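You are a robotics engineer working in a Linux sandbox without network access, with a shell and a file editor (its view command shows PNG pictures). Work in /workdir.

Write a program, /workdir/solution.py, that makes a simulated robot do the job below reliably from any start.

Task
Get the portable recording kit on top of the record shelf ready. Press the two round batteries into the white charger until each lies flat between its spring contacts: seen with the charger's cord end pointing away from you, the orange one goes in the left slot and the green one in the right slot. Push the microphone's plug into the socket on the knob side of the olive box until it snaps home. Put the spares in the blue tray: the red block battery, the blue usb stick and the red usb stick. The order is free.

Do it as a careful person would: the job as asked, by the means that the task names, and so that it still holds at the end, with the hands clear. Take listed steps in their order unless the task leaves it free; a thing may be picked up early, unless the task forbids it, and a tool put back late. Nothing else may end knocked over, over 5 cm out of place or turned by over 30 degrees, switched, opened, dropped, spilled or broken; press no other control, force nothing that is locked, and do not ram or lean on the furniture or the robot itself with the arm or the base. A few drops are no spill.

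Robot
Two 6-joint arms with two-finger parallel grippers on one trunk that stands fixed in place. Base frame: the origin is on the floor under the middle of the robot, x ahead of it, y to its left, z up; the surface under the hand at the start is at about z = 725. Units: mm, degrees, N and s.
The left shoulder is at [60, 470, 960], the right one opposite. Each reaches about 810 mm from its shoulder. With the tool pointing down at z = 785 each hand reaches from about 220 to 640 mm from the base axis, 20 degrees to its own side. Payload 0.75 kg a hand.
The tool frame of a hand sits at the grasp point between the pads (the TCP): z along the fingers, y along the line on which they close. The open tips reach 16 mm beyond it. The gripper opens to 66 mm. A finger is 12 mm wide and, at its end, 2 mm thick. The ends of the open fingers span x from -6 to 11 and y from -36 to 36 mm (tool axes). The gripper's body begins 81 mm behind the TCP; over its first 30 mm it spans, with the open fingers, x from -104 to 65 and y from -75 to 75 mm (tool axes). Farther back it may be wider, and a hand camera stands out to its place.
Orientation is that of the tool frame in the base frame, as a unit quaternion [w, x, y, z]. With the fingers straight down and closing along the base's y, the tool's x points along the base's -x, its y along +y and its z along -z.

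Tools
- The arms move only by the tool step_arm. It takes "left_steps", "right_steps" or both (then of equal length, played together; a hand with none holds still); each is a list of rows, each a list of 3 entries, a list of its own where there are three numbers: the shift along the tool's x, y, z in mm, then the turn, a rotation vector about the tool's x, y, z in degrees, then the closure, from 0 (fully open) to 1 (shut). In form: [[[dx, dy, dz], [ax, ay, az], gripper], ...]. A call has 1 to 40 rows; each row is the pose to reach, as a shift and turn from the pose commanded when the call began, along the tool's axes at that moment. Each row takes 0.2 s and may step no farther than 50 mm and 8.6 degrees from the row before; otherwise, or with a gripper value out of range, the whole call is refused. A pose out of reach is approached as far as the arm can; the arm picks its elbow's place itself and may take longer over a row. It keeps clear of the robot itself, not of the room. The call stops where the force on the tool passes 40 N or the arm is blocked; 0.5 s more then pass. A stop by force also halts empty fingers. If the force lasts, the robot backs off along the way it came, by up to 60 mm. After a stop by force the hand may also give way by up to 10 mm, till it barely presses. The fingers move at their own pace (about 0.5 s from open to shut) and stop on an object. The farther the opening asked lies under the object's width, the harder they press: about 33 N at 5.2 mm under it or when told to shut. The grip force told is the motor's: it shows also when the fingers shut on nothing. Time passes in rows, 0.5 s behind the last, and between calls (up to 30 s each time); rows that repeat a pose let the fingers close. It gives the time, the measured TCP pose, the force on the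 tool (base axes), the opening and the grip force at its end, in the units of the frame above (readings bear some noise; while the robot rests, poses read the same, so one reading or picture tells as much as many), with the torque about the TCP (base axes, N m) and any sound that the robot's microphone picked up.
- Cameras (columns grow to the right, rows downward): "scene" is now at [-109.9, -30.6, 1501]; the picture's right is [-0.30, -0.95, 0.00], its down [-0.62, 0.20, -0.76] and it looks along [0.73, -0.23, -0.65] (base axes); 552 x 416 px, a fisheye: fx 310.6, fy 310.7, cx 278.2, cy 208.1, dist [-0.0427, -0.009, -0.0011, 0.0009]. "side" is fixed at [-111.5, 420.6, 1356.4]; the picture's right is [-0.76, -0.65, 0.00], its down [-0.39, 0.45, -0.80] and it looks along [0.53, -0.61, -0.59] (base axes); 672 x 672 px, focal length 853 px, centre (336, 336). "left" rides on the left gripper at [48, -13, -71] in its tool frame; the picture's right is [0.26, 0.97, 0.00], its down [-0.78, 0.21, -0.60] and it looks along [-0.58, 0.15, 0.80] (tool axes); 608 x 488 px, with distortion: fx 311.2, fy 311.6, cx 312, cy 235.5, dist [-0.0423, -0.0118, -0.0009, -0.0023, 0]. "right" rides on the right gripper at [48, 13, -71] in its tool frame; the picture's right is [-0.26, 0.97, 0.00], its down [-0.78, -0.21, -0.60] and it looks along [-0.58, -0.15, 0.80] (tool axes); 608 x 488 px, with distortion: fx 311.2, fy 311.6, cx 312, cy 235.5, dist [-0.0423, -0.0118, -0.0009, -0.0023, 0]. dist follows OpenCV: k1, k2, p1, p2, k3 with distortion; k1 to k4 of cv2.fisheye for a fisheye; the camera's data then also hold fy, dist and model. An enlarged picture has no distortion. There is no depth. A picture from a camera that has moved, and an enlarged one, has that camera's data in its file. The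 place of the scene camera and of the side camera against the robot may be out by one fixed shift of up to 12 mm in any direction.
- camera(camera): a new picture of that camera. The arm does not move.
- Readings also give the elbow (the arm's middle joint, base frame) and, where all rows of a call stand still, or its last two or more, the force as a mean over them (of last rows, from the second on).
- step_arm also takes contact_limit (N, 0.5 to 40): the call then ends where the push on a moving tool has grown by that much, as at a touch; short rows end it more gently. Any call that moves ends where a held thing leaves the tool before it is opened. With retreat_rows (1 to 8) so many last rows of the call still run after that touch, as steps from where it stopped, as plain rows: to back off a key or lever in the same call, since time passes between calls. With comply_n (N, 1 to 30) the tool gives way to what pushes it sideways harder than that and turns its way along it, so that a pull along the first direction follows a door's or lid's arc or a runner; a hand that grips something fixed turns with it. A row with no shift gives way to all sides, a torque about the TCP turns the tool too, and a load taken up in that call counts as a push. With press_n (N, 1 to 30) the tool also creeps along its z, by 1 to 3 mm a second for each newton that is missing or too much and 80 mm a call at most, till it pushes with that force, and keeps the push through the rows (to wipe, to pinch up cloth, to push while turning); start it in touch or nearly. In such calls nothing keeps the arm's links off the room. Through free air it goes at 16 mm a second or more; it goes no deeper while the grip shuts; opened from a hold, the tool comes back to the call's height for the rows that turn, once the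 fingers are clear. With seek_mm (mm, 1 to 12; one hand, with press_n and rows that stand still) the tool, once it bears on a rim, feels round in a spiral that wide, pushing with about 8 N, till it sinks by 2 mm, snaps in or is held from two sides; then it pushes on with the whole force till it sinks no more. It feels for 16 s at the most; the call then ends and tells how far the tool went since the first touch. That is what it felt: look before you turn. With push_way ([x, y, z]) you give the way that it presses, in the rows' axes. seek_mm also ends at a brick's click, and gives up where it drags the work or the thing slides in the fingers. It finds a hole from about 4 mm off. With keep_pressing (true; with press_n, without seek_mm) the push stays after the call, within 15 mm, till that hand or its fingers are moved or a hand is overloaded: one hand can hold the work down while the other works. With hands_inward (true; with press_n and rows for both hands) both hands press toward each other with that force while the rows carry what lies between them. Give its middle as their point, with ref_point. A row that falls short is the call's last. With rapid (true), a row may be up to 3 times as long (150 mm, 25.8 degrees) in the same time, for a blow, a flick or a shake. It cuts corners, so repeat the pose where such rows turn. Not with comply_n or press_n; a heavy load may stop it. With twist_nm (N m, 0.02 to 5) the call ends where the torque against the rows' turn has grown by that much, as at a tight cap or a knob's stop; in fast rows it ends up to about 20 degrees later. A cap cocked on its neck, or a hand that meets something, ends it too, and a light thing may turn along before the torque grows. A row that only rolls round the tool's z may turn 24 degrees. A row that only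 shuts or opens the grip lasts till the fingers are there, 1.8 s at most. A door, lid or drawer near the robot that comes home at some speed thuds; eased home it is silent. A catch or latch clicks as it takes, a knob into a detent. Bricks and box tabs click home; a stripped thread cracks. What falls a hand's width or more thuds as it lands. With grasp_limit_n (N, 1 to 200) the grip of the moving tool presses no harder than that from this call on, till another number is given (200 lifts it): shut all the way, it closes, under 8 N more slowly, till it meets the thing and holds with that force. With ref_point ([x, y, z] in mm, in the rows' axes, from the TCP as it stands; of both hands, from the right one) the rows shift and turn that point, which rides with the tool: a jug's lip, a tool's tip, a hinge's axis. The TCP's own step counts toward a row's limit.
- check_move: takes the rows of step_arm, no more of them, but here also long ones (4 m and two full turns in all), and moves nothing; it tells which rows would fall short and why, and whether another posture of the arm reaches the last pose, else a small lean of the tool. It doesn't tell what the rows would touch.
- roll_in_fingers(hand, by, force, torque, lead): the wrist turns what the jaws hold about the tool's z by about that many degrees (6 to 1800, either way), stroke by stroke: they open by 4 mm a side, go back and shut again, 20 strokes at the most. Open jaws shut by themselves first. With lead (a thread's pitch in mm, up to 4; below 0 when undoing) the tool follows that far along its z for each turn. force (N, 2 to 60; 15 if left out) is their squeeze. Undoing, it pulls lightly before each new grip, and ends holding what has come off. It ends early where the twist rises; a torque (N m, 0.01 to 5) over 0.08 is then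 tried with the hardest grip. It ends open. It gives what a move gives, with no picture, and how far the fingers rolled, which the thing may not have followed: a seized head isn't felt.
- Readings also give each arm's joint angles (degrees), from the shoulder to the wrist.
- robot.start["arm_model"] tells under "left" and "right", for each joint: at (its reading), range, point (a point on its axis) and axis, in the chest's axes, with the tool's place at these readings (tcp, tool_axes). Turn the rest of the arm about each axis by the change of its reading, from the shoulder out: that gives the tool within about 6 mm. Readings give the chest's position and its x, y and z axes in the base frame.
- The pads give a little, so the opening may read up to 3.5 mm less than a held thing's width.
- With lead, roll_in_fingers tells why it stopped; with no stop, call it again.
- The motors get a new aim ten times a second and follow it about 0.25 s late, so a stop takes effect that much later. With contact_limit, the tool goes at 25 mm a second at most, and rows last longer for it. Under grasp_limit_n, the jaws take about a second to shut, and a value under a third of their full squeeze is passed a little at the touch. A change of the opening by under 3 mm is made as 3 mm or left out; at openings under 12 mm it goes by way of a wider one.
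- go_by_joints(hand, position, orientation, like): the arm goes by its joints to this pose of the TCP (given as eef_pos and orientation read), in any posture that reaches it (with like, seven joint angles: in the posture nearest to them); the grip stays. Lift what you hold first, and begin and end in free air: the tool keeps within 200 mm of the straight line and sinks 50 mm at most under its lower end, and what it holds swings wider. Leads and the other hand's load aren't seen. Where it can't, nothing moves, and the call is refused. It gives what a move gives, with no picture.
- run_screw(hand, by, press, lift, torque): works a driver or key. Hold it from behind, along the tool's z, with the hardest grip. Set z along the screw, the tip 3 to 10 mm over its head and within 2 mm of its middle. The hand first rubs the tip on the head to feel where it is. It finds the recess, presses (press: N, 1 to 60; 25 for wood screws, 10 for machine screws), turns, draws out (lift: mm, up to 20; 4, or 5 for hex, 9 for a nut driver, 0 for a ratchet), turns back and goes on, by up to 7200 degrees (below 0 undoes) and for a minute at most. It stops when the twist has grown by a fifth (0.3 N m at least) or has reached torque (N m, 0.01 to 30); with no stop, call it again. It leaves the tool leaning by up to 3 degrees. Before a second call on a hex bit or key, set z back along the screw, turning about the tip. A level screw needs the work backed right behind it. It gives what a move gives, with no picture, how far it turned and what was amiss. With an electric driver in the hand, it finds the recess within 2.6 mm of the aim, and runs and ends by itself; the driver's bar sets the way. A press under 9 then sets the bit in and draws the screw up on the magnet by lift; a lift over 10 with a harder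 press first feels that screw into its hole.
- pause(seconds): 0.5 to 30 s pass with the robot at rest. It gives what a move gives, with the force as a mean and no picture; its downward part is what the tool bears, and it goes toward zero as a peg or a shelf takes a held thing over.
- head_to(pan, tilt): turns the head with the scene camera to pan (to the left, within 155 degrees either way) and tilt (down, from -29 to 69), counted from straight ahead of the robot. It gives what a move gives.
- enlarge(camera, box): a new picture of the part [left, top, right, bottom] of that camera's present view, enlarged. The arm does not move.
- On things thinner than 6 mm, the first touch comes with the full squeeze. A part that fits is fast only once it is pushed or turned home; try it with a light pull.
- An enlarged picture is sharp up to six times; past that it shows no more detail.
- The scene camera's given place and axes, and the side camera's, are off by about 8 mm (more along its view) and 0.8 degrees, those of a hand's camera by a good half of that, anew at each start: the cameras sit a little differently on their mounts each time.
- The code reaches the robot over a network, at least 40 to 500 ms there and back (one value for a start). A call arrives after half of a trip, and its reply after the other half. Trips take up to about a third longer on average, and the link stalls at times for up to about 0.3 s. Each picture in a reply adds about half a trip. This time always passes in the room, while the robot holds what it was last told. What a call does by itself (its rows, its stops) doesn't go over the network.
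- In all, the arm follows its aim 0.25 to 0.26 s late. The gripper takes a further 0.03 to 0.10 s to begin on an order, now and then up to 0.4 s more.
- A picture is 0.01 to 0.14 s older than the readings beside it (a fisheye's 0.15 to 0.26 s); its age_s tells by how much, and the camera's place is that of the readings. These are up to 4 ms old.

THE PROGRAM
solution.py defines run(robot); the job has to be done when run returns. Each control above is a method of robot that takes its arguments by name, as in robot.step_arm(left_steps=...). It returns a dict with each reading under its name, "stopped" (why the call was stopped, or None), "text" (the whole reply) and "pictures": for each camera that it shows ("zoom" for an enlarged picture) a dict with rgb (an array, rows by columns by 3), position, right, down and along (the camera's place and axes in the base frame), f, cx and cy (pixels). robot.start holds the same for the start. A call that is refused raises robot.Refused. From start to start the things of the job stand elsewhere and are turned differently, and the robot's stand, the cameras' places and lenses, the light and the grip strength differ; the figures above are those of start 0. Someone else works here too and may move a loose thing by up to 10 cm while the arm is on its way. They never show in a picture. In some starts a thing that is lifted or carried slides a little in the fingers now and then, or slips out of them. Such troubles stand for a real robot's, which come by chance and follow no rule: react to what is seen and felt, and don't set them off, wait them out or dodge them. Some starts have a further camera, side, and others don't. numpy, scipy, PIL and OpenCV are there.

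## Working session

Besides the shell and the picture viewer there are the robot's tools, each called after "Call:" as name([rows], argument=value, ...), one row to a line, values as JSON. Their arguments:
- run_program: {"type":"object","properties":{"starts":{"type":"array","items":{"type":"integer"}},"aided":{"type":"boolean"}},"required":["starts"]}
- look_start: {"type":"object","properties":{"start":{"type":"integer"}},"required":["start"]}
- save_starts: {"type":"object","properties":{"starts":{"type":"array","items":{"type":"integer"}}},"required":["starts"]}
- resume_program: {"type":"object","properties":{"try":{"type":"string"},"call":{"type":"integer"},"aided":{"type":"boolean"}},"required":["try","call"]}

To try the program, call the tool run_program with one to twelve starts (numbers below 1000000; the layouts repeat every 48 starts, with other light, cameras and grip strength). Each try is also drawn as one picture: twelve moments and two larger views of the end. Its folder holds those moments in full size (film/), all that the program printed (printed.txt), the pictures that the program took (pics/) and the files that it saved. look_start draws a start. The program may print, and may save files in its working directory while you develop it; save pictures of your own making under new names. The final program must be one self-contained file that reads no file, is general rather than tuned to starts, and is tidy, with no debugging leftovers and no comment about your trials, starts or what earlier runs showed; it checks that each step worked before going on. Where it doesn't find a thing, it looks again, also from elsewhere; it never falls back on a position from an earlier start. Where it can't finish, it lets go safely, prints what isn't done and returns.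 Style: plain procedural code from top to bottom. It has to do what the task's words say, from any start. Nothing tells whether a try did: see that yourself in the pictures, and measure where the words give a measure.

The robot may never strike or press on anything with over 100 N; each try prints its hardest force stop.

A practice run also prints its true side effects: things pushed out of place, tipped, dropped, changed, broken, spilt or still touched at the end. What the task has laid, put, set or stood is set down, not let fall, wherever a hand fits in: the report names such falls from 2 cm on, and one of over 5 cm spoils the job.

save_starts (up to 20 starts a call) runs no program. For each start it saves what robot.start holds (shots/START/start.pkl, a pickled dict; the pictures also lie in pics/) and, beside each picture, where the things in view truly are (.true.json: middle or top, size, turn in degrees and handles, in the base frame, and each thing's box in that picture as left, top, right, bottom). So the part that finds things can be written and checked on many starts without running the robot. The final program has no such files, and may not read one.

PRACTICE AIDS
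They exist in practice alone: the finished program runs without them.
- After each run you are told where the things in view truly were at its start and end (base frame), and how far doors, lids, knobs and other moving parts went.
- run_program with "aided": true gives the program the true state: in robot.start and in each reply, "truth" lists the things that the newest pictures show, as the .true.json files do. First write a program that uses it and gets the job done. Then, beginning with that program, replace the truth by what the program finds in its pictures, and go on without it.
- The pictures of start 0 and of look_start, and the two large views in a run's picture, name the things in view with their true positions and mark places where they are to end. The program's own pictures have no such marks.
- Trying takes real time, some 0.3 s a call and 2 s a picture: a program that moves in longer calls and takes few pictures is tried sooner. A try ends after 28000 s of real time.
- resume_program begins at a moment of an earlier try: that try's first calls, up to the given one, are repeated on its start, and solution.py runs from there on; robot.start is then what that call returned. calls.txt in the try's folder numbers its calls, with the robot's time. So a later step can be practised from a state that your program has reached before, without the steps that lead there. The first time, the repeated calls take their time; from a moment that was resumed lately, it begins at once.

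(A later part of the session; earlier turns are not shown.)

Call:
run_program(starts=[122,123,124,125,126,127,128,129,130,131], aided=true)

```text
start 122: the program ran to its end; ended at 2204 s after 771 calls; force stops 2, the hardest at 40 N; side effects: none; picture: runs/063_start122/film.png
truly, at the start (base frame, mm): rechargeable battery middle [338.0, -21.0, 732.0], turned 178.0 degrees; first charger slot top [499.0, -7.0, 743.0], turned 90.0 degrees; rechargeable battery middle [312.0, 126.0, 732.0], turned -104.0 degrees; second charger slot top [461.0, -7.0, 743.0], turned 90.0 degrees; usb stick middle [401.0, 190.0, 729.0], turned 90.0 degrees; blue battery tray middle [506.0, 224.0, 732.0], turned -94.0 degrees; usb stick middle [621.0, 120.0, 729.0], turned 90.0 degrees; block battery middle [378.0, 148.0, 749.0], turned 30.0 degrees; microphone plug middle [408.0, -150.0, 731.0], turned 90.0 degrees; interface input socket middle [507.0, -114.0, 748.0], turned -90.0 degrees; battery charger middle [480.0, 0.0, 739.0], turned 180.0 degrees; interface gain knob middle [499.0, -150.0, 748.0], turned to 135.0 degrees (shut 0.0, open 270.0); interface volume knob middle [499.0, -230.0, 753.0], turned to 135.0 degrees (shut 0.0, open 270.0); microphone cord middle [469.0, -272.0, 742.0]; olive audio interface middle [570.0, -180.0, 751.0], turned -90.0 degrees; headphones middle [500.0, 460.0, 762.0], turned 90.0 degrees
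truly, at the end (base frame, mm): rechargeable battery middle [493.0, -15.0, 756.0], turned -82.0 degrees; first charger slot top [490.0, -13.0, 743.0], turned 94.0 degrees; rechargeable battery middle [452.0, -21.0, 756.0], turned -85.0 degrees; second charger slot top [453.0, -16.0, 743.0], turned 94.0 degrees; usb stick middle [513.0, 256.0, 733.0], turned -94.0 degrees; blue battery tray middle [513.0, 220.0, 732.0], turned -95.0 degrees; usb stick middle [509.0, 184.0, 733.0], turned 85.0 degrees; block battery middle [530.0, 221.0, 753.0], turned 84.0 degrees; microphone plug middle [488.0, -113.0, 748.0], turned -88.0 degrees; interface input socket middle [508.0, -112.0, 748.0], turned -88.0 degrees; microphone cord middle [458.0, -275.0, 740.0]; headphones middle [500.0, 460.0, 762.0], turned 90.0 degrees; interface volume knob middle [503.0, -228.0, 752.0], turned to 135.0 degrees (shut 0.0, open 270.0); microphone middle [571.0, -415.0, 744.0], turned 87.0 degrees; interface gain knob middle [501.0, -148.0, 748.0], turned to 135.0 degrees (shut 0.0, open 270.0); olive audio interface middle [573.0, -176.0, 751.0], turned -88.0 degrees
truly, parts that move: interface gain knob turns from 0 (shut) to 270 (open) degrees: 135 at the start, 135 to 135 on the way, 135 at the end; interface volume knob turns from 0 (shut) to 270 (open) degrees: 135 at the start, 135 to 135 on the way, 135 at the end
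126 the orange battery was not seen on the charger
149 the orange battery was not found
174 the orange battery was not found
224 the green battery has been moved
292 the green battery has been moved
336 the green battery has been moved
382 the green battery has been moved
425 the green battery has been moved
470 the green battery has been moved
519 the green battery has been moved
563 the green battery has been moved
591 the orange battery has been moved
596 the orange battery has been moved
601 the orange battery has been moved
606 the orange battery has been moved
611 the orange battery has been moved
616 the orange battery has been moved
621 the orange battery has been moved
626 the orange battery has been moved
693 the plug has turned in the fingers
771 Not done: the orange battery is not in the charger; the green battery is not in the charger

start 123: the program ran to its end; ended at 552 s after 263 calls; force stops 1, the hardest at 40 N; side effects: none; picture: runs/063_start123/film.png
truly, at the start (base frame, mm): rechargeable battery middle [293.0, 32.0, 732.0], turned -131.0 degrees; first charger slot top [449.0, -57.0, 743.0], turned 90.0 degrees; rechargeable battery middle [274.0, -85.0, 732.0], turned 91.0 degrees; second charger slot top [411.0, -57.0, 743.0], turned 90.0 degrees; usb stick middle [351.0, 140.0, 729.0], turned 90.0 degrees; blue battery tray middle [527.0, 187.0, 732.0], turned -173.0 degrees; usb stick middle [571.0, 70.0, 729.0], turned 90.0 degrees; block battery middle [279.0, 152.0, 749.0], turned 101.0 degrees; microphone plug middle [358.0, -200.0, 731.0], turned 90.0 degrees; interface input socket middle [457.0, -164.0, 748.0], turned -90.0 degrees; battery charger middle [430.0, -50.0, 739.0], turned -180.0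 degrees; interface gain knob middle [449.0, -200.0, 748.0], turned to 135.0 degrees (shut 0.0, open 270.0); interface volume knob middle [449.0, -280.0, 753.0], turned to 135.0 degrees (shut 0.0, open 270.0); olive audio interface middle [520.0, -230.0, 751.0], turned -90.0 degrees; microphone cord middle [419.0, -322.0, 742.0]; charger mains cord middle [542.0, -115.0, 729.0]
truly, at the end (base frame, mm): rechargeable battery middle [449.0, -60.0, 750.0], turned 90.0 degrees; first charger slot top [449.0, -60.0, 743.0], turned 90.0 degrees; rechargeable battery middle [413.0, -60.0, 750.0], turned -90.0 degrees; second charger slot top [412.0, -60.0, 743.0], turned 90.0 degrees; usb stick middle [552.0, 190.0, 733.0], turned -173.0 degrees; blue battery tray middle [527.0, 187.0, 732.0], turned -173.0 degrees; usb stick middle [492.0, 182.0, 733.0], turned 7.0 degrees; block battery middle [523.0, 173.0, 753.0], turned 96.0 degrees; microphone plug middle [437.0, -161.0, 748.0], turned -87.0 degrees; interface input socket middle [457.0, -160.0, 748.0], turned -87.0 degrees; microphone cord middle [402.0, -327.0, 740.0]; headphones middle [450.0, 410.0, 762.0], turned 90.0 degrees; interface volume knob middle [454.0, -276.0, 752.0], turned to 135.0 degrees (shut 0.0, open 270.0); interface gain knob middle [450.0, -196.0, 748.0], turned to 135.0 degrees (shut 0.0, open 270.0); microphone middle [521.0, -465.0, 744.0], turned 87.0 degrees; olive audio interface middle [523.0, -223.0, 751.0], turned -87.0 degrees
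truly, parts that move: interface gain knob turns from 0 (shut) to 270 (open) degrees: 135 at the start, 135 to 135 on the way, 135 at the end; interface volume knob turns from 0 (shut) to 270 (open) degrees: 135 at the start, 135 to 135 on the way, 135 at the end
263 The recording kit is ready.

start 124: the program ran to its end; ended at 581 s after 271 calls; force stops 1, the hardest at 40 N; side effects: none; picture: runs/063_start124/film.png
truly, at the start (base frame, mm): rechargeable battery middle [267.0, 15.0, 732.0], turned -114.0 degrees; first charger slot top [449.0, -107.0, 743.0], turned 90.0 degrees; rechargeable battery middle [355.0, -61.0, 732.0], turned -108.0 degrees; second charger slot top [411.0, -107.0, 743.0], turned 90.0 degrees; usb stick middle [351.0, 90.0, 729.0], turned 90.0 degrees; blue battery tray middle [498.0, 119.0, 732.0], turned 177.0 degrees; usb stick middle [571.0, 20.0, 729.0], turned 90.0 degrees; block battery middle [323.0, 143.0, 749.0], turned -158.0 degrees; microphone plug middle [358.0, -250.0, 731.0], turned 90.0 degrees; interface input socket middle [457.0, -214.0, 748.0], turned -90.0 degrees; headphones middle [450.0, 360.0, 762.0], turned 90.0 degrees; battery charger middle [430.0, -100.0, 739.0], turned 180.0 degrees; interface gain knob middle [449.0, -250.0, 748.0], turned to 135.0 degrees (shut 0.0, open 270.0); charger mains plug middle [594.0, -100.0, 736.0], turned 90.0 degrees; interface volume knob middle [449.0, -330.0, 753.0], turned to 135.0 degrees (shut 0.0, open 270.0); olive audio interface middle [520.0, -280.0, 751.0], turned -90.0 degrees
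truly, at the end (base frame, mm): rechargeable battery middle [447.0, -113.0, 750.0], turned 91.0 degrees; first charger slot top [445.0, -113.0, 743.0], turned 91.0 degrees; rechargeable battery middle [409.0, -113.0, 750.0], turned 90.0 degrees; second charger slot top [408.0, -114.0, 743.0], turned 91.0 degrees; usb stick middle [464.0, 115.0, 733.0], turned 176.0 degrees; blue battery tray middle [501.0, 113.0, 732.0], turned 176.0 degrees; usb stick middle [530.0, 111.0, 733.0], turned -4.0 degrees; block battery middle [495.0, 126.0, 753.0], turned 70.0 degrees; microphone plug middle [438.0, -211.0, 748.0], turned -86.0 degrees; interface input socket middle [458.0, -210.0, 748.0], turned -86.0 degrees; microphone cord middle [401.0, -378.0, 740.0]; headphones middle [450.0, 360.0, 762.0], turned 90.0 degrees; interface volume knob middle [457.0, -326.0, 752.0], turned to 135.0 degrees (shut 0.0, open 270.0); interface gain knob middle [452.0, -246.0, 748.0], turned to 135.0 degrees (shut 0.0, open 270.0); olive audio interface middle [525.0, -272.0, 751.0], turned -86.0 degrees; microphone middle [521.0, -515.0, 744.0], turned 87.0 degrees
truly, parts that move: interface gain knob turns from 0 (shut) to 270 (open) degrees: 135 at the start, 135 to 135 on the way, 135 at the end; interface volume knob turns from 0 (shut) to 270 (open) degrees: 135 at the start, 135 to 135 on the way, 135 at the end
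271 The recording kit is ready.

start 125: the program ran to its end; ended at 576 s after 270 calls; force stops 1, the hardest at 40 N; side effects: none; picture: runs/063_start125/film.png
truly, at the start (base frame, mm): rechargeable battery middle [358.0, 2.0, 732.0], turned -96.0 degrees; first charger slot top [449.0, -7.0, 743.0], turned 90.0 degrees; rechargeable battery middle [307.0, 114.0, 732.0], turned -109.0 degrees; second charger slot top [411.0, -7.0, 743.0], turned 90.0 degrees; usb stick middle [351.0, 190.0, 729.0], turned 90.0 degrees; blue battery tray middle [440.0, 140.0, 732.0], turned 90.0 degrees; usb stick middle [571.0, 120.0, 729.0], turned 90.0 degrees; block battery middle [365.0, 148.0, 749.0], turned -19.0 degrees; microphone plug middle [358.0, -150.0, 731.0], turned 90.0 degrees; interface input socket middle [457.0, -114.0, 748.0], turned -90.0 degrees; interface gain knob middle [449.0, -150.0, 748.0], turned to 135.0 degrees (shut 0.0, open 270.0); battery charger middle [430.0, 0.0, 739.0], turned 180.0 degrees; interface volume knob middle [449.0, -230.0, 753.0], turned to 135.0 degrees (shut 0.0, open 270.0); microphone cord middle [419.0, -272.0, 742.0]; olive audio interface middle [520.0, -180.0, 751.0], turned -90.0 degrees; headphones middle [450.0, 460.0, 762.0], turned 90.0 degrees
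truly, at the end (base frame, mm): rechargeable battery middle [450.0, -11.0, 750.0], turned -89.0 degrees; first charger slot top [449.0, -10.0, 743.0], turned 91.0 degrees; rechargeable battery middle [412.0, -12.0, 750.0], turned 92.0 degrees; second charger slot top [412.0, -11.0, 743.0], turned 91.0 degrees; usb stick middle [443.0, 174.0, 733.0], turned 91.0 degrees; blue battery tray middle [442.0, 138.0, 732.0], turned 90.0 degrees; usb stick middle [442.0, 102.0, 733.0], turned 89.0 degrees; block battery middle [460.0, 138.0, 753.0], turned -74.0 degrees; microphone plug middle [438.0, -110.0, 748.0], turned -87.0 degrees; interface input socket middle [458.0, -110.0, 748.0], turned -87.0 degrees; microphone cord middle [401.0, -278.0, 740.0]; headphones middle [450.0, 460.0, 762.0], turned 90.0 degrees; interface volume knob middle [455.0, -226.0, 752.0], turned to 135.0 degrees (shut 0.0, open 270.0); microphone middle [521.0, -415.0, 744.0], turned 87.0 degrees; interface gain knob middle [451.0, -146.0, 748.0], turned to 135.0 degrees (shut 0.0, open 270.0); olive audio interface middle [524.0, -172.0, 751.0], turned -87.0 degrees
truly, parts that move: interface gain knob turns from 0 (shut) to 270 (open) degrees: 135 at the start, 135 to 135 on the way, 135 at the end; interface volume knob turns from 0 (shut) to 270 (open) degrees: 135 at the start, 135 to 135 on the way, 135 at the end
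139 the blue usb stick has been moved
270 The recording kit is ready.

start 126: the program ran to its end; ended at 597 s after 273 calls; force stops 1, the hardest at 40 N; side effects: none; picture: runs/063_start126/film.png
truly, at the start (base frame, mm): rechargeable battery middle [353.0, -94.0, 732.0], turned 133.0 degrees; first charger slot top [449.0, -57.0, 743.0], turned 90.0 degrees; rechargeable battery middle [314.0, -24.0, 732.0], turned -39.0 degrees; second charger slot top [411.0, -57.0, 743.0], turned 90.0 degrees; usb stick middle [351.0, 140.0, 729.0], turned 90.0 degrees; blue battery tray middle [477.0, 96.0, 732.0], turned -92.0 degrees; usb stick middle [571.0, 70.0, 729.0], turned 90.0 degrees; block battery middle [273.0, 147.0, 749.0], turned 113.0 degrees; microphone plug middle [358.0, -200.0, 731.0], turned 90.0 degrees; interface input socket middle [457.0, -164.0, 748.0], turned -90.0 degrees; interface gain knob middle [449.0, -200.0, 748.0], turned to 135.0 degrees (shut 0.0, open 270.0); interface volume knob middle [449.0, -280.0, 753.0], turned to 135.0 degrees (shut 0.0, open 270.0); battery charger middle [430.0, -50.0, 739.0], turned 180.0 degrees; olive audio interface middle [520.0, -230.0, 751.0], turned -90.0 degrees; microphone cord middle [419.0, -322.0, 742.0]; charger mains cord middle [542.0, -115.0, 729.0]
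truly, at the end (base frame, mm): rechargeable battery middle [449.0, -59.0, 750.0], turned -89.0 degrees; first charger slot top [449.0, -58.0, 743.0], turned 91.0 degrees; rechargeable battery middle [413.0, -59.0, 750.0], turned 91.0 degrees; second charger slot top [412.0, -59.0, 743.0], turned 91.0 degrees; usb stick middle [478.0, 133.0, 733.0], turned 88.0 degrees; blue battery tray middle [476.0, 96.0, 732.0], turned -92.0 degrees; usb stick middle [477.0, 60.0, 733.0], turned 89.0 degrees; block battery middle [490.0, 90.0, 753.0], turned -17.0 degrees; microphone plug middle [439.0, -164.0, 748.0], turned -87.0 degrees; interface input socket middle [459.0, -163.0, 748.0], turned -87.0 degrees; microphone cord middle [401.0, -329.0, 740.0]; headphones middle [450.0, 410.0, 762.0], turned 90.0 degrees; interface volume knob middle [457.0, -279.0, 752.0], turned to 135.0 degrees (shut 0.0, open 270.0); interface gain knob middle [453.0, -199.0, 748.0], turned to 135.0 degrees (shut 0.0, open 270.0); microphone middle [521.0, -465.0, 744.0], turned 87.0 degrees; olive audio interface middle [525.0, -226.0, 751.0], turned -87.0 degrees
truly, parts that move: interface gain knob turns from 0 (shut) to 270 (open) degrees: 135 at the start, 135 to 135 on the way, 135 at the end; interface volume knob turns from 0 (shut) to 270 (open) degrees: 135 at the start, 135 to 135 on the way, 135 at the end
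273 The recording kit is ready.

start 127: the program ran to its end; ended at 649 s after 264 calls; force stops 1, the hardest at 40 N; side effects: none; picture: runs/063_start127/film.png
truly, at the start (base frame, mm): rechargeable battery middle [371.0, 54.0, 732.0], turned -86.0 degrees; first charger slot top [449.0, -57.0, 743.0], turned 90.0 degrees; rechargeable battery middle [269.0, -29.0, 732.0], turned -168.0 degrees; second charger slot top [411.0, -57.0, 743.0], turned 90.0 degrees; usb stick middle [351.0, 140.0, 729.0], turned 90.0 degrees; blue battery tray middle [520.0, 171.0, 732.0], turned 163.0 degrees; usb stick middle [571.0, 70.0, 729.0], turned 90.0 degrees; block battery middle [307.0, 49.0, 749.0], turned 117.0 degrees; microphone plug middle [358.0, -200.0, 731.0], turned 90.0 degrees; interface input socket middle [457.0, -164.0, 748.0], turned -90.0 degrees; battery charger middle [430.0, -50.0, 739.0], turned 180.0 degrees; interface gain knob middle [449.0, -200.0, 748.0], turned to 135.0 degrees (shut 0.0, open 270.0); headphones middle [450.0, 410.0, 762.0], turned 90.0 degrees; interface volume knob middle [449.0, -280.0, 753.0], turned to 135.0 degrees (shut 0.0, open 270.0); olive audio interface middle [520.0, -230.0, 751.0], turned -90.0 degrees; charger mains plug middle [594.0, -50.0, 736.0], turned 90.0 degrees
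truly, at the end (base frame, mm): rechargeable battery middle [450.0, -62.0, 750.0], turned 90.0 degrees; first charger slot top [449.0, -61.0, 743.0], turned 90.0 degrees; rechargeable battery middle [412.0, -61.0, 750.0], turned -91.0 degrees; second charger slot top [411.0, -61.0, 743.0], turned 90.0 degrees; usb stick middle [543.0, 164.0, 733.0], turned -16.0 degrees; blue battery tray middle [521.0, 170.0, 732.0], turned 163.0 degrees; usb stick middle [486.0, 181.0, 733.0], turned 163.0 degrees; block battery middle [519.0, 183.0, 753.0], turned -108.0 degrees; microphone plug middle [436.0, -162.0, 748.0], turned -87.0 degrees; interface input socket middle [455.0, -161.0, 748.0], turned -87.0 degrees; microphone cord middle [401.0, -328.0, 740.0]; headphones middle [450.0, 410.0, 762.0], turned 90.0 degrees; interface volume knob middle [453.0, -277.0, 752.0], turned to 135.0 degrees (shut 0.0, open 270.0); interface gain knob middle [449.0, -198.0, 748.0], turned to 135.0 degrees (shut 0.0, open 270.0); microphone middle [521.0, -465.0, 744.0], turned 87.0 degrees; olive audio interface middle [522.0, -224.0, 751.0], turned -87.0 degrees
truly, parts that move: interface gain knob turns from 0 (shut) to 270 (open) degrees: 135 at the start, 135 to 135 on the way, 135 at the end; interface volume knob turns from 0 (shut) to 270 (open) degrees: 135 at the start, 135 to 135 on the way, 135 at the end
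264 The recording kit is ready.

start 128: the program ran to its end; ended at 664 s after 307 calls; force stops 1, the hardest at 40 N; side effects: none; picture: runs/063_start128/film.png
truly, at the start (base frame, mm): rechargeable battery middle [287.0, -191.0, 732.0], turned -164.0 degrees; first charger slot top [449.0, -107.0, 743.0], turned 90.0 degrees; rechargeable battery middle [270.0, 6.0, 732.0], turned 61.0 degrees; second charger slot top [411.0, -107.0, 743.0], turned 90.0 degrees; usb stick middle [351.0, 90.0, 729.0], turned 90.0 degrees; blue battery tray middle [491.0, 157.0, 732.0], turned 66.0 degrees; usb stick middle [571.0, 20.0, 729.0], turned 90.0 degrees; block battery middle [321.0, -84.0, 749.0], turned -79.0 degrees; microphone plug middle [358.0, -250.0, 731.0], turned 90.0 degrees; interface input socket middle [457.0, -214.0, 748.0], turned -90.0 degrees; interface volume knob middle [449.0, -330.0, 753.0], turned to 135.0 degrees (shut 0.0, open 270.0); interface gain knob middle [449.0, -250.0, 748.0], turned to 135.0 degrees (shut 0.0, open 270.0); battery charger middle [430.0, -100.0, 739.0], turned 180.0 degrees; olive audio interface middle [520.0, -280.0, 751.0], turned -90.0 degrees; microphone cord middle [419.0, -372.0, 742.0]; charger mains cord middle [542.0, -165.0, 729.0]
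truly, at the end (base frame, mm): rechargeable battery middle [450.0, -110.0, 750.0], turned -90.0 degrees; first charger slot top [449.0, -110.0, 743.0], turned 90.0 degrees; rechargeable battery middle [412.0, -110.0, 750.0], turned -90.0 degrees; second charger slot top [411.0, -110.0, 743.0], turned 90.0 degrees; usb stick middle [509.0, 189.0, 733.0], turned 66.0 degrees; blue battery tray middle [495.0, 154.0, 732.0], turned 66.0 degrees; usb stick middle [479.0, 122.0, 733.0], turned 82.0 degrees; block battery middle [509.0, 155.0, 753.0], turned -39.0 degrees; microphone plug middle [437.0, -213.0, 748.0], turned -87.0 degrees; interface input socket middle [457.0, -212.0, 748.0], turned -87.0 degrees; microphone cord middle [401.0, -379.0, 740.0]; interface volume knob middle [454.0, -329.0, 752.0], turned to 135.0 degrees (shut 0.0, open 270.0); headphones middle [450.0, 360.0, 762.0], turned 90.0 degrees; interface gain knob middle [450.0, -249.0, 748.0], turned to 135.0 degrees (shut 0.0, open 270.0); olive audio interface middle [523.0, -275.0, 751.0], turned -87.0 degrees; microphone middle [521.0, -515.0, 744.0], turned 87.0 degrees
truly, parts that move: interface volume knob turns from 0 (shut) to 270 (open) degrees: 135 at the start, 135 to 135 on the way, 135 at the end; interface gain knob turns from 0 (shut) to 270 (open) degrees: 135 at the start, 135 to 135 on the way, 135 at the end
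85 the fingers didn't close properly on the orange battery
307 The recording kit is ready.

start 129: the program ran to its end; ended at 670 s after 291 calls; force stops 0; side effects: none; picture: runs/063_start129/film.png
truly, at the start (base frame, mm): rechargeable battery middle [357.0, 7.0, 732.0], turned 116.0 degrees; first charger slot top [449.0, -57.0, 743.0], turned 90.0 degrees; rechargeable battery middle [350.0, -116.0, 732.0], turned 0.0 degrees; second charger slot top [411.0, -57.0, 743.0], turned 90.0 degrees; usb stick middle [351.0, 140.0, 729.0], turned 90.0 degrees; blue battery tray middle [465.0, 191.0, 732.0], turned 150.0 degrees; usb stick middle [571.0, 70.0, 729.0], turned 90.0 degrees; block battery middle [272.0, 91.0, 749.0], turned 80.0 degrees; microphone plug middle [358.0, -200.0, 731.0], turned 90.0 degrees; interface input socket middle [457.0, -164.0, 748.0], turned -90.0 degrees; battery charger middle [430.0, -50.0, 739.0], turned 180.0 degrees; interface gain knob middle [449.0, -200.0, 748.0], turned to 135.0 degrees (shut 0.0, open 270.0); interface volume knob middle [449.0, -280.0, 753.0], turned to 135.0 degrees (shut 0.0, open 270.0); olive audio interface middle [520.0, -230.0, 751.0], turned -90.0 degrees; microphone cord middle [419.0, -322.0, 742.0]; charger mains plug middle [594.0, -50.0, 736.0], turned 90.0 degrees
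truly, at the end (base frame, mm): rechargeable battery middle [446.0, -62.0, 750.0], turned -88.0 degrees; first charger slot top [446.0, -61.0, 743.0], turned 91.0 degrees; rechargeable battery middle [409.0, -61.0, 750.0], turned 91.0 degrees; second charger slot top [408.0, -61.0, 743.0], turned 91.0 degrees; usb stick middle [498.0, 172.0, 733.0], turned -30.0 degrees; blue battery tray middle [465.0, 192.0, 732.0], turned 150.0 degrees; usb stick middle [434.0, 209.0, 733.0], turned 150.0 degrees; block battery middle [472.0, 201.0, 753.0], turned -151.0 degrees; microphone plug middle [435.0, -169.0, 747.0], turned -86.0 degrees; interface input socket middle [455.0, -167.0, 747.0], turned -86.0 degrees; microphone cord middle [400.0, -333.0, 740.0]; headphones middle [450.0, 410.0, 762.0], turned 90.0 degrees; interface volume knob middle [454.0, -283.0, 752.0], turned to 135.0 degrees (shut 0.0, open 270.0); interface gain knob middle [449.0, -204.0, 747.0], turned to 135.0 degrees (shut 0.0, open 270.0); microphone middle [521.0, -465.0, 744.0], turned 87.0 degrees; olive audio interface middle [522.0, -229.0, 751.0], turned -86.0 degrees
truly, parts that move: interface gain knob turns from 0 (shut) to 270 (open) degrees: 135 at the start, 135 to 135 on the way, 135 at the end; interface volume knob turns from 0 (shut) to 270 (open) degrees: 135 at the start, 135 to 135 on the way, 135 at the end
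76 the orange battery is not where it was
291 The recording kit is ready.

start 130: the program ran to its end; ended at 818 s after 289 calls; force stops 1, the hardest at 40 N; side effects: none; picture: runs/063_start130/film.png
truly, at the start (base frame, mm): rechargeable battery middle [367.0, 105.0, 732.0], turned 117.0 degrees; first charger slot top [499.0, -7.0, 743.0], turned 90.0 degrees; rechargeable battery middle [366.0, 34.0, 732.0], turned -2.0 degrees; second charger slot top [461.0, -7.0, 743.0], turned 90.0 degrees; usb stick middle [401.0, 190.0, 729.0], turned 90.0 degrees; blue battery tray middle [487.0, 270.0, 732.0], turned 13.0 degrees; usb stick middle [621.0, 120.0, 729.0], turned 90.0 degrees; block battery middle [326.0, 191.0, 749.0], turned -13.0 degrees; microphone plug middle [408.0, -150.0, 731.0], turned 90.0 degrees; interface input socket middle [507.0, -114.0, 748.0], turned -90.0 degrees; headphones middle [500.0, 460.0, 762.0], turned 90.0 degrees; battery charger middle [480.0, 0.0, 739.0], turned 180.0 degrees; interface gain knob middle [499.0, -150.0, 748.0], turned to 135.0 degrees (shut 0.0, open 270.0); interface volume knob middle [499.0, -230.0, 753.0], turned to 135.0 degrees (shut 0.0, open 270.0); microphone cord middle [469.0, -272.0, 742.0]; olive audio interface middle [570.0, -180.0, 751.0], turned -90.0 degrees
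truly, at the end (base frame, mm): rechargeable battery middle [499.0, -14.0, 750.0], turned 90.0 degrees; first charger slot top [499.0, -13.0, 743.0], turned 89.0 degrees; rechargeable battery middle [462.0, -12.0, 750.0], turned -90.0 degrees; second charger slot top [461.0, -12.0, 743.0], turned 89.0 degrees; usb stick middle [454.0, 261.0, 733.0], turned -167.0 degrees; blue battery tray middle [488.0, 270.0, 732.0], turned 13.0 degrees; usb stick middle [523.0, 278.0, 733.0], turned -167.0 degrees; block battery middle [492.0, 253.0, 753.0], turned -167.0 degrees; microphone plug middle [488.0, -114.0, 748.0], turned -88.0 degrees; interface input socket middle [508.0, -113.0, 748.0], turned -88.0 degrees; microphone cord middle [451.0, -279.0, 740.0]; headphones middle [500.0, 460.0, 762.0], turned 90.0 degrees; interface volume knob middle [503.0, -229.0, 752.0], turned to 135.0 degrees (shut 0.0, open 270.0); microphone middle [571.0, -415.0, 744.0], turned 87.0 degrees; interface gain knob middle [501.0, -149.0, 748.0], turned to 135.0 degrees (shut 0.0, open 270.0); olive audio interface middle [573.0, -177.0, 751.0], turned -88.0 degrees
truly, parts that move: interface gain knob turns from 0 (shut) to 270 (open) degrees: 135 at the start, 135 to 135 on the way, 135 at the end; interface volume knob turns from 0 (shut) to 270 (open) degrees: 135 at the start, 135 to 135 on the way, 135 at the end
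107 the blue usb stick has been moved
289 The recording kit is ready.

start 131: the program ran to its end; ended at 656 s after 270 calls; force stops 1, the hardest at 40 N; side effects: none; picture: runs/063_start131/film.png
truly, at the start (base frame, mm): rechargeable battery middle [332.0, -48.0, 732.0], turned -149.0 degrees; first charger slot top [449.0, -7.0, 743.0], turned 90.0 degrees; rechargeable battery middle [289.0, 175.0, 732.0], turned 119.0 degrees; second charger slot top [411.0, -7.0, 743.0], turned 90.0 degrees; usb stick middle [351.0, 190.0, 729.0], turned 90.0 degrees; blue battery tray middle [502.0, 224.0, 732.0], turned -42.0 degrees; usb stick middle [571.0, 120.0, 729.0], turned 90.0 degrees; block battery middle [348.0, 18.0, 749.0], turned -168.0 degrees; microphone plug middle [358.0, -150.0, 731.0], turned 90.0 degrees; interface input socket middle [457.0, -114.0, 748.0], turned -90.0 degrees; battery charger middle [430.0, 0.0, 739.0], turned 180.0 degrees; interface gain knob middle [449.0, -150.0, 748.0], turned to 135.0 degrees (shut 0.0, open 270.0); interface volume knob middle [449.0, -230.0, 753.0], turned to 135.0 degrees (shut 0.0, open 270.0); microphone cord middle [419.0, -272.0, 742.0]; olive audio interface middle [520.0, -180.0, 751.0], turned -90.0 degrees; charger mains cord middle [542.0, -65.0, 729.0]
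truly, at the end (base frame, mm): rechargeable battery middle [449.0, -12.0, 750.0], turned -89.0 degrees; first charger slot top [448.0, -12.0, 743.0], turned 91.0 degrees; rechargeable battery middle [409.0, -13.0, 750.0], turned -89.0 degrees; second charger slot top [411.0, -12.0, 743.0], turned 91.0 degrees; usb stick middle [476.0, 245.0, 733.0], turned -42.0 degrees; blue battery tray middle [505.0, 222.0, 732.0], turned -42.0 degrees; usb stick middle [530.0, 196.0, 733.0], turned 138.0 degrees; block battery middle [517.0, 236.0, 753.0], turned 140.0 degrees; microphone plug middle [438.0, -116.0, 748.0], turned -86.0 degrees; interface input socket middle [458.0, -114.0, 748.0], turned -86.0 degrees; microphone cord middle [402.0, -281.0, 740.0]; headphones middle [450.0, 460.0, 762.0], turned 90.0 degrees; interface volume knob middle [458.0, -230.0, 752.0], turned to 135.0 degrees (shut 0.0, open 270.0); microphone middle [521.0, -415.0, 744.0], turned 87.0 degrees; interface gain knob middle [452.0, -151.0, 748.0], turned to 135.0 degrees (shut 0.0, open 270.0); olive audio interface middle [525.0, -176.0, 751.0], turned -86.0 degrees
truly, parts that move: interface gain knob turns from 0 (shut) to 270 (open) degrees: 135 at the start, 135 to 135 on the way, 135 at the end; interface volume knob turns from 0 (shut) to 270 (open) degrees: 135 at the start, 135 to 135 on the way, 135 at the end
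270 The recording kit is ready.
```

```bash
cd /workdir/runs/063_start122 && grep -v '^$' log.txt | sed -n 1,95p | cut -c1-260
```

```text
49 !! calibration: 54 pairs of views agree within 0.36 mm
49 !! calibration: 110 pairs of views agree within 0.35 mm
49 !! calibration: 110 pairs of views agree within 0.35 mm
   49 see orange battery True 0.52 0.13 [322.67 -12.41 731.66] [-15.33   8.59  -0.34   0.72]
   49 see green battery True 0.74 0.10 [306.34 119.63 731.66] [-5.66 -6.37 -0.34 -1.03]
   49 see blue usb stick True 0.94 0.10 [396.67 182.58 728.66] [-4.33 -7.42 -0.34 -0.82]
   49 see red usb stick True 0.55 0.20 [615.9  109.54 728.66] [ -5.1  -10.46  -0.34   0.51]
   49 see block battery True 0.71 0.10 [372.92 140.84 747.16] [-5.08 -7.16 -1.84 -2.17]
   49 see tray True 0.97 0.14 [501.21 214.65 731.66] [-4.79 -9.35 -0.34 -0.75]
   49 see charger False   
   49 see box True 0.54 0.13 [ 555.58 -167.25  750.66] [-14.42  12.75  -0.34   1.09]
   49 see plug True 0.62 0.17 [ 396.62 -138.87  730.66] [-11.38  11.13  -0.34   1.58]
   62 see charger True 0.47 0.11 [473.7   -8.32 739.16] None
62 t 153.5 BRING red usb stick l c23 y1 l35 g32 
   66 see red usb stick True 0.77 0.49 [613.99 109.22 728.66] [ -7.01 -10.78  -0.34  -1.25]
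   75 load 0.80 [ 3.92 -0.25 14.61] moved [-3.19 -0.25 -0.29] [-0.01  8.14 -0.05] err [-3.58 -9.58  1.82 -1.49] gap 16.8 tilt 98.0 
   75 see tray True 0.77 0.19 [501.2  214.66 731.66] [-4.8  -9.34 -0.34 -0.74]
   87 see tray True 0.90 0.20 [504.98 213.06 731.66] [-4.02 -8.94 -0.34 -0.69]
   87 see red usb stick True 0.80 0.19 [502.01 176.74 732.66] [-3.99 -9.26 -0.34 -0.98]
87 t 204.7 BRING orange battery r c28 y-1 l15 g28 
   91 see orange battery True 0.74 0.24 [322.8  -10.92 731.66] [-15.2   10.08  -0.34   1.15]
   99 seat_battery
   101 load 0.55 [ 4.87  0.26 13.68] moved [-0.7   0.26  0.14] [0.01 1.61 0.03] err [-15.1   12.63  -1.85   0.99] gap 12.7 tilt 84.1 
   101 see charger False 0.47 0.11 [473.7   -8.32 739.16] [-6.3  -8.32  0.16 -0.95]
   105 see charger True 0.36 0.20 [464.67  -8.16 739.16] [-15.33  -8.16   0.16   1.7 ]
   107 load 0.51 [ 4.77  0.41 13.82] moved [-0.1   0.15  0.15] [-0.    1.17  0.  ] err [-15.06  12.66  -1.44   1.64] gap 12.7 tilt 84.0 
   107 see charger True 0.34 0.27 [464.06  -5.06 739.16] [-15.94  -5.06   0.16   1.16]
   126 see charger True 0.34 0.23 [464.87  -6.92 739.16] [-15.13  -5.92   0.16   1.24]
126 !! the orange battery was not seen on the charger
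   131 see charger False 0.34 0.23 [464.87  -6.92 739.16] [-15.13  -5.92   0.16   1.24]
   131 see charger True 0.67 0.12 [464.89  11.17 739.16] [-15.11  12.17   0.16   0.86]
   136 see orange battery False 0.51 1.99 [484.52   7.35 753.9 ] [-13.48  28.35  -3.1    2.85]
   136 see orange battery False 0.51 1.99 [484.52   7.35 753.9 ] [-13.48  28.35  -3.1    2.85]
   136 see orange battery False 0.51 1.99 [484.52   7.35 753.9 ] [-13.48  28.35  -3.1    2.85]
   149 see orange battery False 0.51 1.99 [484.52   7.35 753.9 ] [-13.48  28.35  -3.1    2.85]
   149 see orange battery False 0.51 1.99 [484.52   7.35 753.9 ] [-13.48  28.35  -3.1    2.85]
   149 see orange battery False 0.51 1.99 [484.52   7.35 753.9 ] [-13.48  28.35  -3.1    2.85]
   149 see orange battery False 0.51 1.99 [484.52   7.35 753.9 ] [-13.48  28.35  -3.1    2.85]
   149 see orange battery False 0.51 1.99 [484.52   7.35 753.9 ] [-13.48  28.35  -3.1    2.85]
   149 see orange battery False 0.51 1.99 [484.52   7.35 753.9 ] [-13.48  28.35  -3.1    2.85]
   149 see orange battery False 0.51 1.99 [484.52   7.35 753.9 ] [-13.48  28.35  -3.1    2.85]
   149 see orange battery False 0.51 1.99 [484.52   7.35 753.9 ] [-13.48  28.35  -3.1    2.85]
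   149 see orange battery False 0.51 1.99 [484.52   7.35 753.9 ] [-13.48  28.35  -3.1    2.85]
   149 see orange battery False 0.51 1.99 [484.52   7.35 753.9 ] [-13.48  28.35  -3.1    2.85]
149 !! the orange battery was not found
   155 see charger False 0.67 0.12 [464.89  11.17 739.16] [-15.11  12.17   0.16   0.86]
   155 see charger True 0.79 0.10 [472.61 -10.01 739.16] [-7.39 -9.01  0.16 -1.43]
   160 see orange battery False 0.51 1.99 [492.07 -14.61 753.9 ] [-5.93  6.39 -3.1   0.56]
   160 see orange battery False 0.51 1.99 [492.07 -14.61 753.9 ] [-5.93  6.39 -3.1   0.56]
   160 see orange battery False 0.51 1.99 [492.07 -14.61 753.9 ] [-5.93  6.39 -3.1   0.56]
   174 see orange battery False 0.51 1.99 [492.07 -14.61 753.9 ] [-5.93  6.39 -3.1   0.56]
   174 see orange battery False 0.51 1.99 [492.07 -14.61 753.9 ] [-5.93  6.39 -3.1   0.56]
   174 see orange battery False 0.51 1.99 [492.07 -14.61 753.9 ] [-5.93  6.39 -3.1   0.56]
   174 see orange battery False 0.51 1.99 [492.07 -14.61 753.9 ] [-5.93  6.39 -3.1   0.56]
   174 see orange battery False 0.51 1.99 [492.07 -14.61 753.9 ] [-5.93  6.39 -3.1   0.56]
   174 see orange battery False 0.51 1.99 [492.07 -14.61 753.9 ] [-5.93  6.39 -3.1   0.56]
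   174 see orange battery False 0.51 1.99 [492.07 -14.61 753.9 ] [-5.93  6.39 -3.1   0.56]
   174 see orange battery False 0.51 1.99 [492.07 -14.61 753.9 ] [-5.93  6.39 -3.1   0.56]
   174 see orange battery False 0.51 1.99 [492.07 -14.61 753.9 ] [-5.93  6.39 -3.1   0.56]
   174 see orange battery False 0.51 1.99 [492.07 -14.61 753.9 ] [-5.93  6.39 -3.1   0.56]
174 !! the orange battery was not found
   179 see charger False 0.79 0.10 [472.61 -10.01 739.16] [-7.39 -9.01  0.16 -1.43]
   179 see charger True 0.69 0.11 [464.99  11.12 739.16] [-15.01  12.12   0.16   0.78]
   184 slot 0.52 [35.67  8.56  3.37] 0.112 False [([498.0, -21.0, 757.0], 17), ([312.0, 126.0, 732.0], 0)]
184 t 432.0 BRING green battery l c19 y-105 l20 g28 
   187 see green battery True 0.74 0.25 [306.37 119.18 731.66] [-5.63 -6.82 -0.34 -0.53]
   192 seat_battery
   194 load 0.43 [ 5.46 -0.04 14.16] moved [-0.53 -0.04 -0.04] [-0.03  0.31 -0.1 ] err [-6.56 -8.93 -0.26 -1.94] gap 12.7 tilt 81.4 
   194 see charger True 0.40 0.23 [473.62  15.54 739.16] [-6.38 16.54  0.16 -0.72]
   196 load 0.39 [ 5.33 -0.12 14.23] moved [-0.13 -0.08  0.08] [0.02 0.06 0.05] err [-7.   -9.38 -0.73 -1.78] gap 12.7 tilt 81.7 
   196 see charger True 0.42 0.22 [473.37  15.64 739.16] [-6.63 16.64  0.16 -0.84]
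   214 see charger True 0.36 0.16 [473.09  16.25 739.16] [-5.91 16.25  0.16 -0.9 ]
   214 slot 0.81 [9.37 2.94 4.88] -0.267 False [([498.0, -20.0, 757.0], 17), ([464.0, 12.0, 757.0], 17)]
   220 see charger True 0.36 0.10 [473.2   16.25 739.16] [-5.8  16.25  0.16 -1.15]
   220 slot 0.88 [7.44 2.62 7.31] -0.285 False [([498.0, -20.0, 757.0], 17), ([464.0, 12.0, 757.0], 17)]
220 t 523.1 BRING green battery r c22 y84 l25 g28 
   224 see green battery False 0.88 0.33 [456.84   2.33 756.97] [-7.16 -9.67 -0.03 -0.5 ]
   224 slot 0.58 [-21.46  -5.96   1.18] -0.321 False [([498.0, -20.0, 757.0], 17), ([464.0, 12.0, 757.0], 17)]
224 !! the green battery has been moved
224 t 565.4 BRING blue usb stick l c20 y179 l25 g26 
   229 see blue usb stick True 0.74 0.41 [397.08 182.71 728.66] [-3.92 -7.29 -0.34 -0.61]
   238 load 0.79 [ 3.12 -0.14 16.03] moved [-1.65 -0.14  0.04] [ 0.01  7.06 -0.04] err [-0.4  -9.3  -0.02 -1.3 ] gap 16.8 tilt 82.4 
   238 see tray True 0.75 0.19 [504.98 213.05 731.66] [-4.02 -8.95 -0.34 -0.69]
   249 see tray True 0.88 0.18 [508.41 211.7  731.66] [-4.59 -8.3  -0.34 -0.57]
   249 see blue usb stick True 0.91 0.16 [509.48 247.18 732.66] [-3.52 -8.82 -0.34 -0.77]
249 t 654.8 BRING green battery r c39 y87 l35 g28 
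   253 see green battery True 0.63 0.37 [448.66  32.31 750.84] [-15.34  20.31  -6.16   1.57]
   260 seat_battery
   262 load 0.67 [10.34 -0.01 16.17] moved [-0.76 -0.01 -0.14] [-0.11  0.22 -0.38] err [-14.53  19.01  -6.85   1.12] gap 12.7 tilt 83.0 
   262 see charger True 0.46 0.26 [465.82   9.66 739.16] [-15.18  10.66   0.16   0.19]
   264 load 0.64 [ 9.97 -0.09 16.09] moved [-0.37 -0.09 -0.08] [-0.06 -0.07 -0.2 ] err [-13.69  19.1   -7.24   1.8 ] gap 12.7 tilt 82.7 
   264 see charger True 0.46 0.25 [466.59   9.51 739.16] [-14.41  10.51   0.16   0.41]
   282 see charger True 0.60 0.14 [460.74   8.94 739.16] [-14.26  12.94   0.16   0.48]
   282 slot 0.64 [9.21 1.34 6.96] 0.248 False [([494.0, -19.0, 756.0], 15), ([458.0, -20.0, 756.0], 15)]
   288 see charger True 0.67 0.07 [460.18   8.33 739.16] [-14.82  12.33   0.16   0.94]
```

```bash
cd /workdir/runs && for d in 059* 060* 061* 062* 063*; do echo -n "$d: "; grep calibration $d/log.txt | awk '{printf "%s ", $4}'; grep -m3 -E "see (blue usb stick|plug|charger)" $d/log.txt | awk -F'[][]' '{printf " | %s", $4}'; grep -m1 "see charger" $d/log.txt | awk '{print "  ch", $4, $5}'; done; cat ../dev/data.py; cat ../dev/t41.py
```

```text
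059_start135: 55 177 178  | -2.66  1.66  0.26 -0.06 |  | -2.54 -0.38  0.26 -2.41  ch True 0.70
059_start183: 55 175 174  | -3.04  3.14  0.24 -0.02 |  | -2.56  2.04  0.24 -2.19  ch True 0.72
059_start20: 55 173 169  |  1.02  0.44 -0.45 -0.14 |  |  1.04 -2.67 -0.45  0.44  ch True 0.64
059_start27: 55 192 188  |  3.6   0.    0.03 -0.05 |  |  3.67 -0.38  0.03 -2.12  ch True 0.72
059_start39: 55 178 175  | -2.82  1.83 -0.57 -0.02 |  | -3.07  0.51 -0.57 -2.03  ch True 0.77
059_start68: 55 171 167  |  0.57  0.46 -0.6  -0.4  |  |  1.1  -2.3  -0.6   0.27  ch True 0.65
059_start87: 55 176 174  | -2.25  2.87  0.17  0.05 |  | -2.11  1.13  0.17 -2.53  ch True 0.74
059_start96: 56 187 185  | -0.64  2.13  0.05  0.1  |  | -0.82  1.09  0.05 -2.11  ch True 0.74
060_start100: 56 169 168  | -9.39 -1.04 -0.13  0.46 |  | -7.03 -0.95 -0.13  0.52  ch True 0.69
060_start101: 57 196 196  | 7.12 0.18 0.74 0.68 |  |  9.66 -0.03  0.74 -1.98  ch True 0.85
060_start102: 57 188 186  | 4.08 1.02 0.15 0.07 |  | 4.12 0.76 0.15 1.83  ch True 0.78
060_start103: 57 180 176  |  0.08 -0.82  2.4  -0.84 |  | -2.72  0.81  2.4  -0.75  ch True 0.74
060_start104: 57 199 198  | 2.53 0.25 2.24 0.25 |  |  3.54  0.4   2.24 -1.93  ch True 0.83
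060_start97: 57 195 196  |  5.65 -0.71  0.6   0.3  |  | 7.61 0.44 0.6  2.59  ch True 0.71
060_start98: 56 179 177  | -5.23  1.43 -0.31  0.2  |  | -3.19 -0.35 -0.31 -0.31  ch True 0.68
060_start99: 55 196 192  |  0.54 -0.35  1.17  0.11 |  |  1.86  0.36  1.17 -2.36  ch True 0.82
061_start105: 57 186 183  |  4.12  1.55 -0.11  0.53 |  |  4.41  0.23 -0.11 -1.47  ch True 0.82
061_start106: 55 172 170  |  3.78  2.1  -0.1  -0.05 |  |  3.31  0.77 -0.1  -2.35  ch True 0.73
061_start107: 57 193 191  |  3.36 -2.3  -0.23 -0.38 |  |  1.5  -3.36 -0.23 -2.66  ch True 0.76
061_start108: 57 187 186  |  0.51 -3.79  0.69 -0.73 |  | -4.63 -4.05  0.69 -3.15  ch True 0.81
061_start109: 56 187 181  | -3.04  4.1   1.54  0.24 |  |  0.13  3.69  1.54 -1.92  ch True 0.76
061_start110: 55 176 174  | -0.12 -1.78  0.17  0.07 |  |  1.45 -0.48  0.17  1.36  ch True 0.74
061_start111: 56 183 176  | -2.43  2.94 -1.58  0.13 |  |  1.72  3.4  -1.58  1.66  ch True 0.64
061_start98: 56 180 175  | -4.97  1.58 -0.21  0.26 |  | -2.61  0.4  -0.21  0.14  ch True 0.68
062_start112: 57 188 185  |  4.02 -3.53  0.26 -0.15 |  |  2.   -4.35  0.26 -2.55  ch True 0.81
062_start113: 55 192 190  | 2.15 4.75 1.49 0.62 |  |  6.11  4.63  1.49 -2.04  ch True 0.74
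062_start114: 55 195 192  | -1.52 -1.27  2.18  0.02 |  | -2.03 -0.97  2.18 -1.67  ch True 0.70
062_start115: 55 191 186  | -4.65  1.61 -0.73 -0.   |  | -3.72  0.7  -0.73 -2.74  ch True 0.76
062_start116: 54 111 112  | 5.18 5.1  1.5  0.02 |  |  3.78 -9.81  1.5  -2.68  ch True 0.77
062_start117: 56 182 179  |  0.5  -1.4   0.27 -0.29 |  | -2.8  -1.46  0.27 -2.91  ch True 0.85
062_start118: 57 182 179  |  2.4  3.1 -0.7  0.4 |  |  3.26  2.63 -0.7  -0.27  ch True 0.77
062_start119: 57 194 192  |  2.35 -0.97  0.09  0.3  |  |  3.29 -0.29  0.09  2.74  ch True 0.75
062_start120: 55 184 180  |  0.12 -2.69  1.09  0.47 |  |  1.56 -1.44  1.09  1.73  ch True 0.79
062_start121: 54 138 167  |  5.06 -5.16  0.64 -0.58 |  |  0.23 -5.19  0.64 -3.1   ch True 0.87
063_start122: 54 110 110  | -4.33 -7.42 -0.34 -0.82 |  | -11.38  11.13  -0.34   1.58  ch False 
063_start123: 55 192 189  |  3.55 -0.27  0.52  0.13 |  |  4.09 -1.38  0.52  0.86  ch True 0.73
063_start124: 56 194 191  | -1.55  1.93  1.23  0.89 |  |  2.55  2.02  1.23 -1.96  ch True 0.85
063_start125: 57 189 187  |  3.27  0.07  1.28 -0.53 |  |  1.94 -0.78  1.28 -2.26  ch True 0.72
063_start126: 57 178 173  | -1.05  0.23  0.13  0.11 |  | -1.3   0.5   0.13  2.56  ch True 0.65
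063_start127: 55 196 196  | -2.75  3.35  2.99  1.27 |  |  3.68  4.18  2.99 -1.33  ch True 0.73
063_start128: 57 193 193  |  2.4  -1.2   0.99 -0.44 |  | -1.95 -1.36  0.99 -2.9   ch True 0.77
063_start129: 57 198 189  | 2.91 0.15 0.99 0.01 |  |  1.69  0.53  0.99 -0.64  ch True 0.79
063_start130: 55 176 175  | -0.77  0.51  0.14 -0.01 |  | -1.03  1.55  0.14  0.66  ch True 0.73
063_start131: 56 181 171  | -3.6   1.89  0.98  0.8  |  |  0.36  2.76  0.98 -0.28  ch True 0.73
from show import *
import glob
def run_views(run):
    """views of a run, all placed with the final calibration"""
    V=pickle.load(open(f'/workdir/runs/{run}/views.pkl','rb'))
    snaps=sorted(glob.glob(f'/workdir/runs/{run}/snap*.pkl'),key=lambda p:int(p.split('snap')[-1][:-4]))
    w=pickle.load(open(snaps[0],'rb'));arms={a['name']:a for a in w['arms']}
    out=[]
    for v in V:
        f=fresh(v);f['arm']=arms[v['arm']['name']];f['wood']=f['arm']['wood'];place_view(f);f.update(n=v['n'],truth=v['truth'],load=v['load']);out.append(f)
    return w,out
RUNS=['037_start5','037_start9','037_start14','041_start10','041_start25','041_start26','041_start34']
from data import *
import copy,time
def world_at(run,n):
    snaps=sorted(glob.glob(f'/workdir/runs/{run}/snap*.pkl'),key=lambda p:int(p.split('snap')[-1][:-4]))
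    p=[s for s in snaps if int(s.split('snap')[-1][:-4])<=n][-1]
    w=pickle.load(open(p,'rb'));w.setdefault('clutter',[]);return w
if __name__=='__main__':
  for run,ns,name,n0 in (('048_start51',(96,98),'orange battery',98),('048_start51',(96,),'orange battery',98),('048_start54',(166,168),'green battery',166),('048_start54',(216,),'green battery',166),('048_start54',(316,),'green battery',166),('048_start54',(332,),'green battery',166)):
    _,V=run_views(run);w=world_at(run,n0)
    vs=[v for v in V if v['n'] in ns]
    r=check_battery(w,vs,name);t=w['things'][name]
    print(run,ns,r,'%.2f'%t['score'],t['position'],t['rotation'][2,0],err(t,vs[0]['truth']))
    if r and len(ns)>1:
        p=plan(w,name);print(p and (p['cost'],p['gap'],p['relay']))
  w=world_at('048_start56',297);print(w['things']['orange battery']['position']);t0=time.time();p=plan(w,'orange battery');print(p and (p['cost'],p['gap'],p['relay'],p['load']['width']),time.time()-t0)
  w=world_at('048_start58',85);p=plan(w,'red usb stick');print(p and (p['cost'],p['gap'],p['relay'],p['load']['width']))
```

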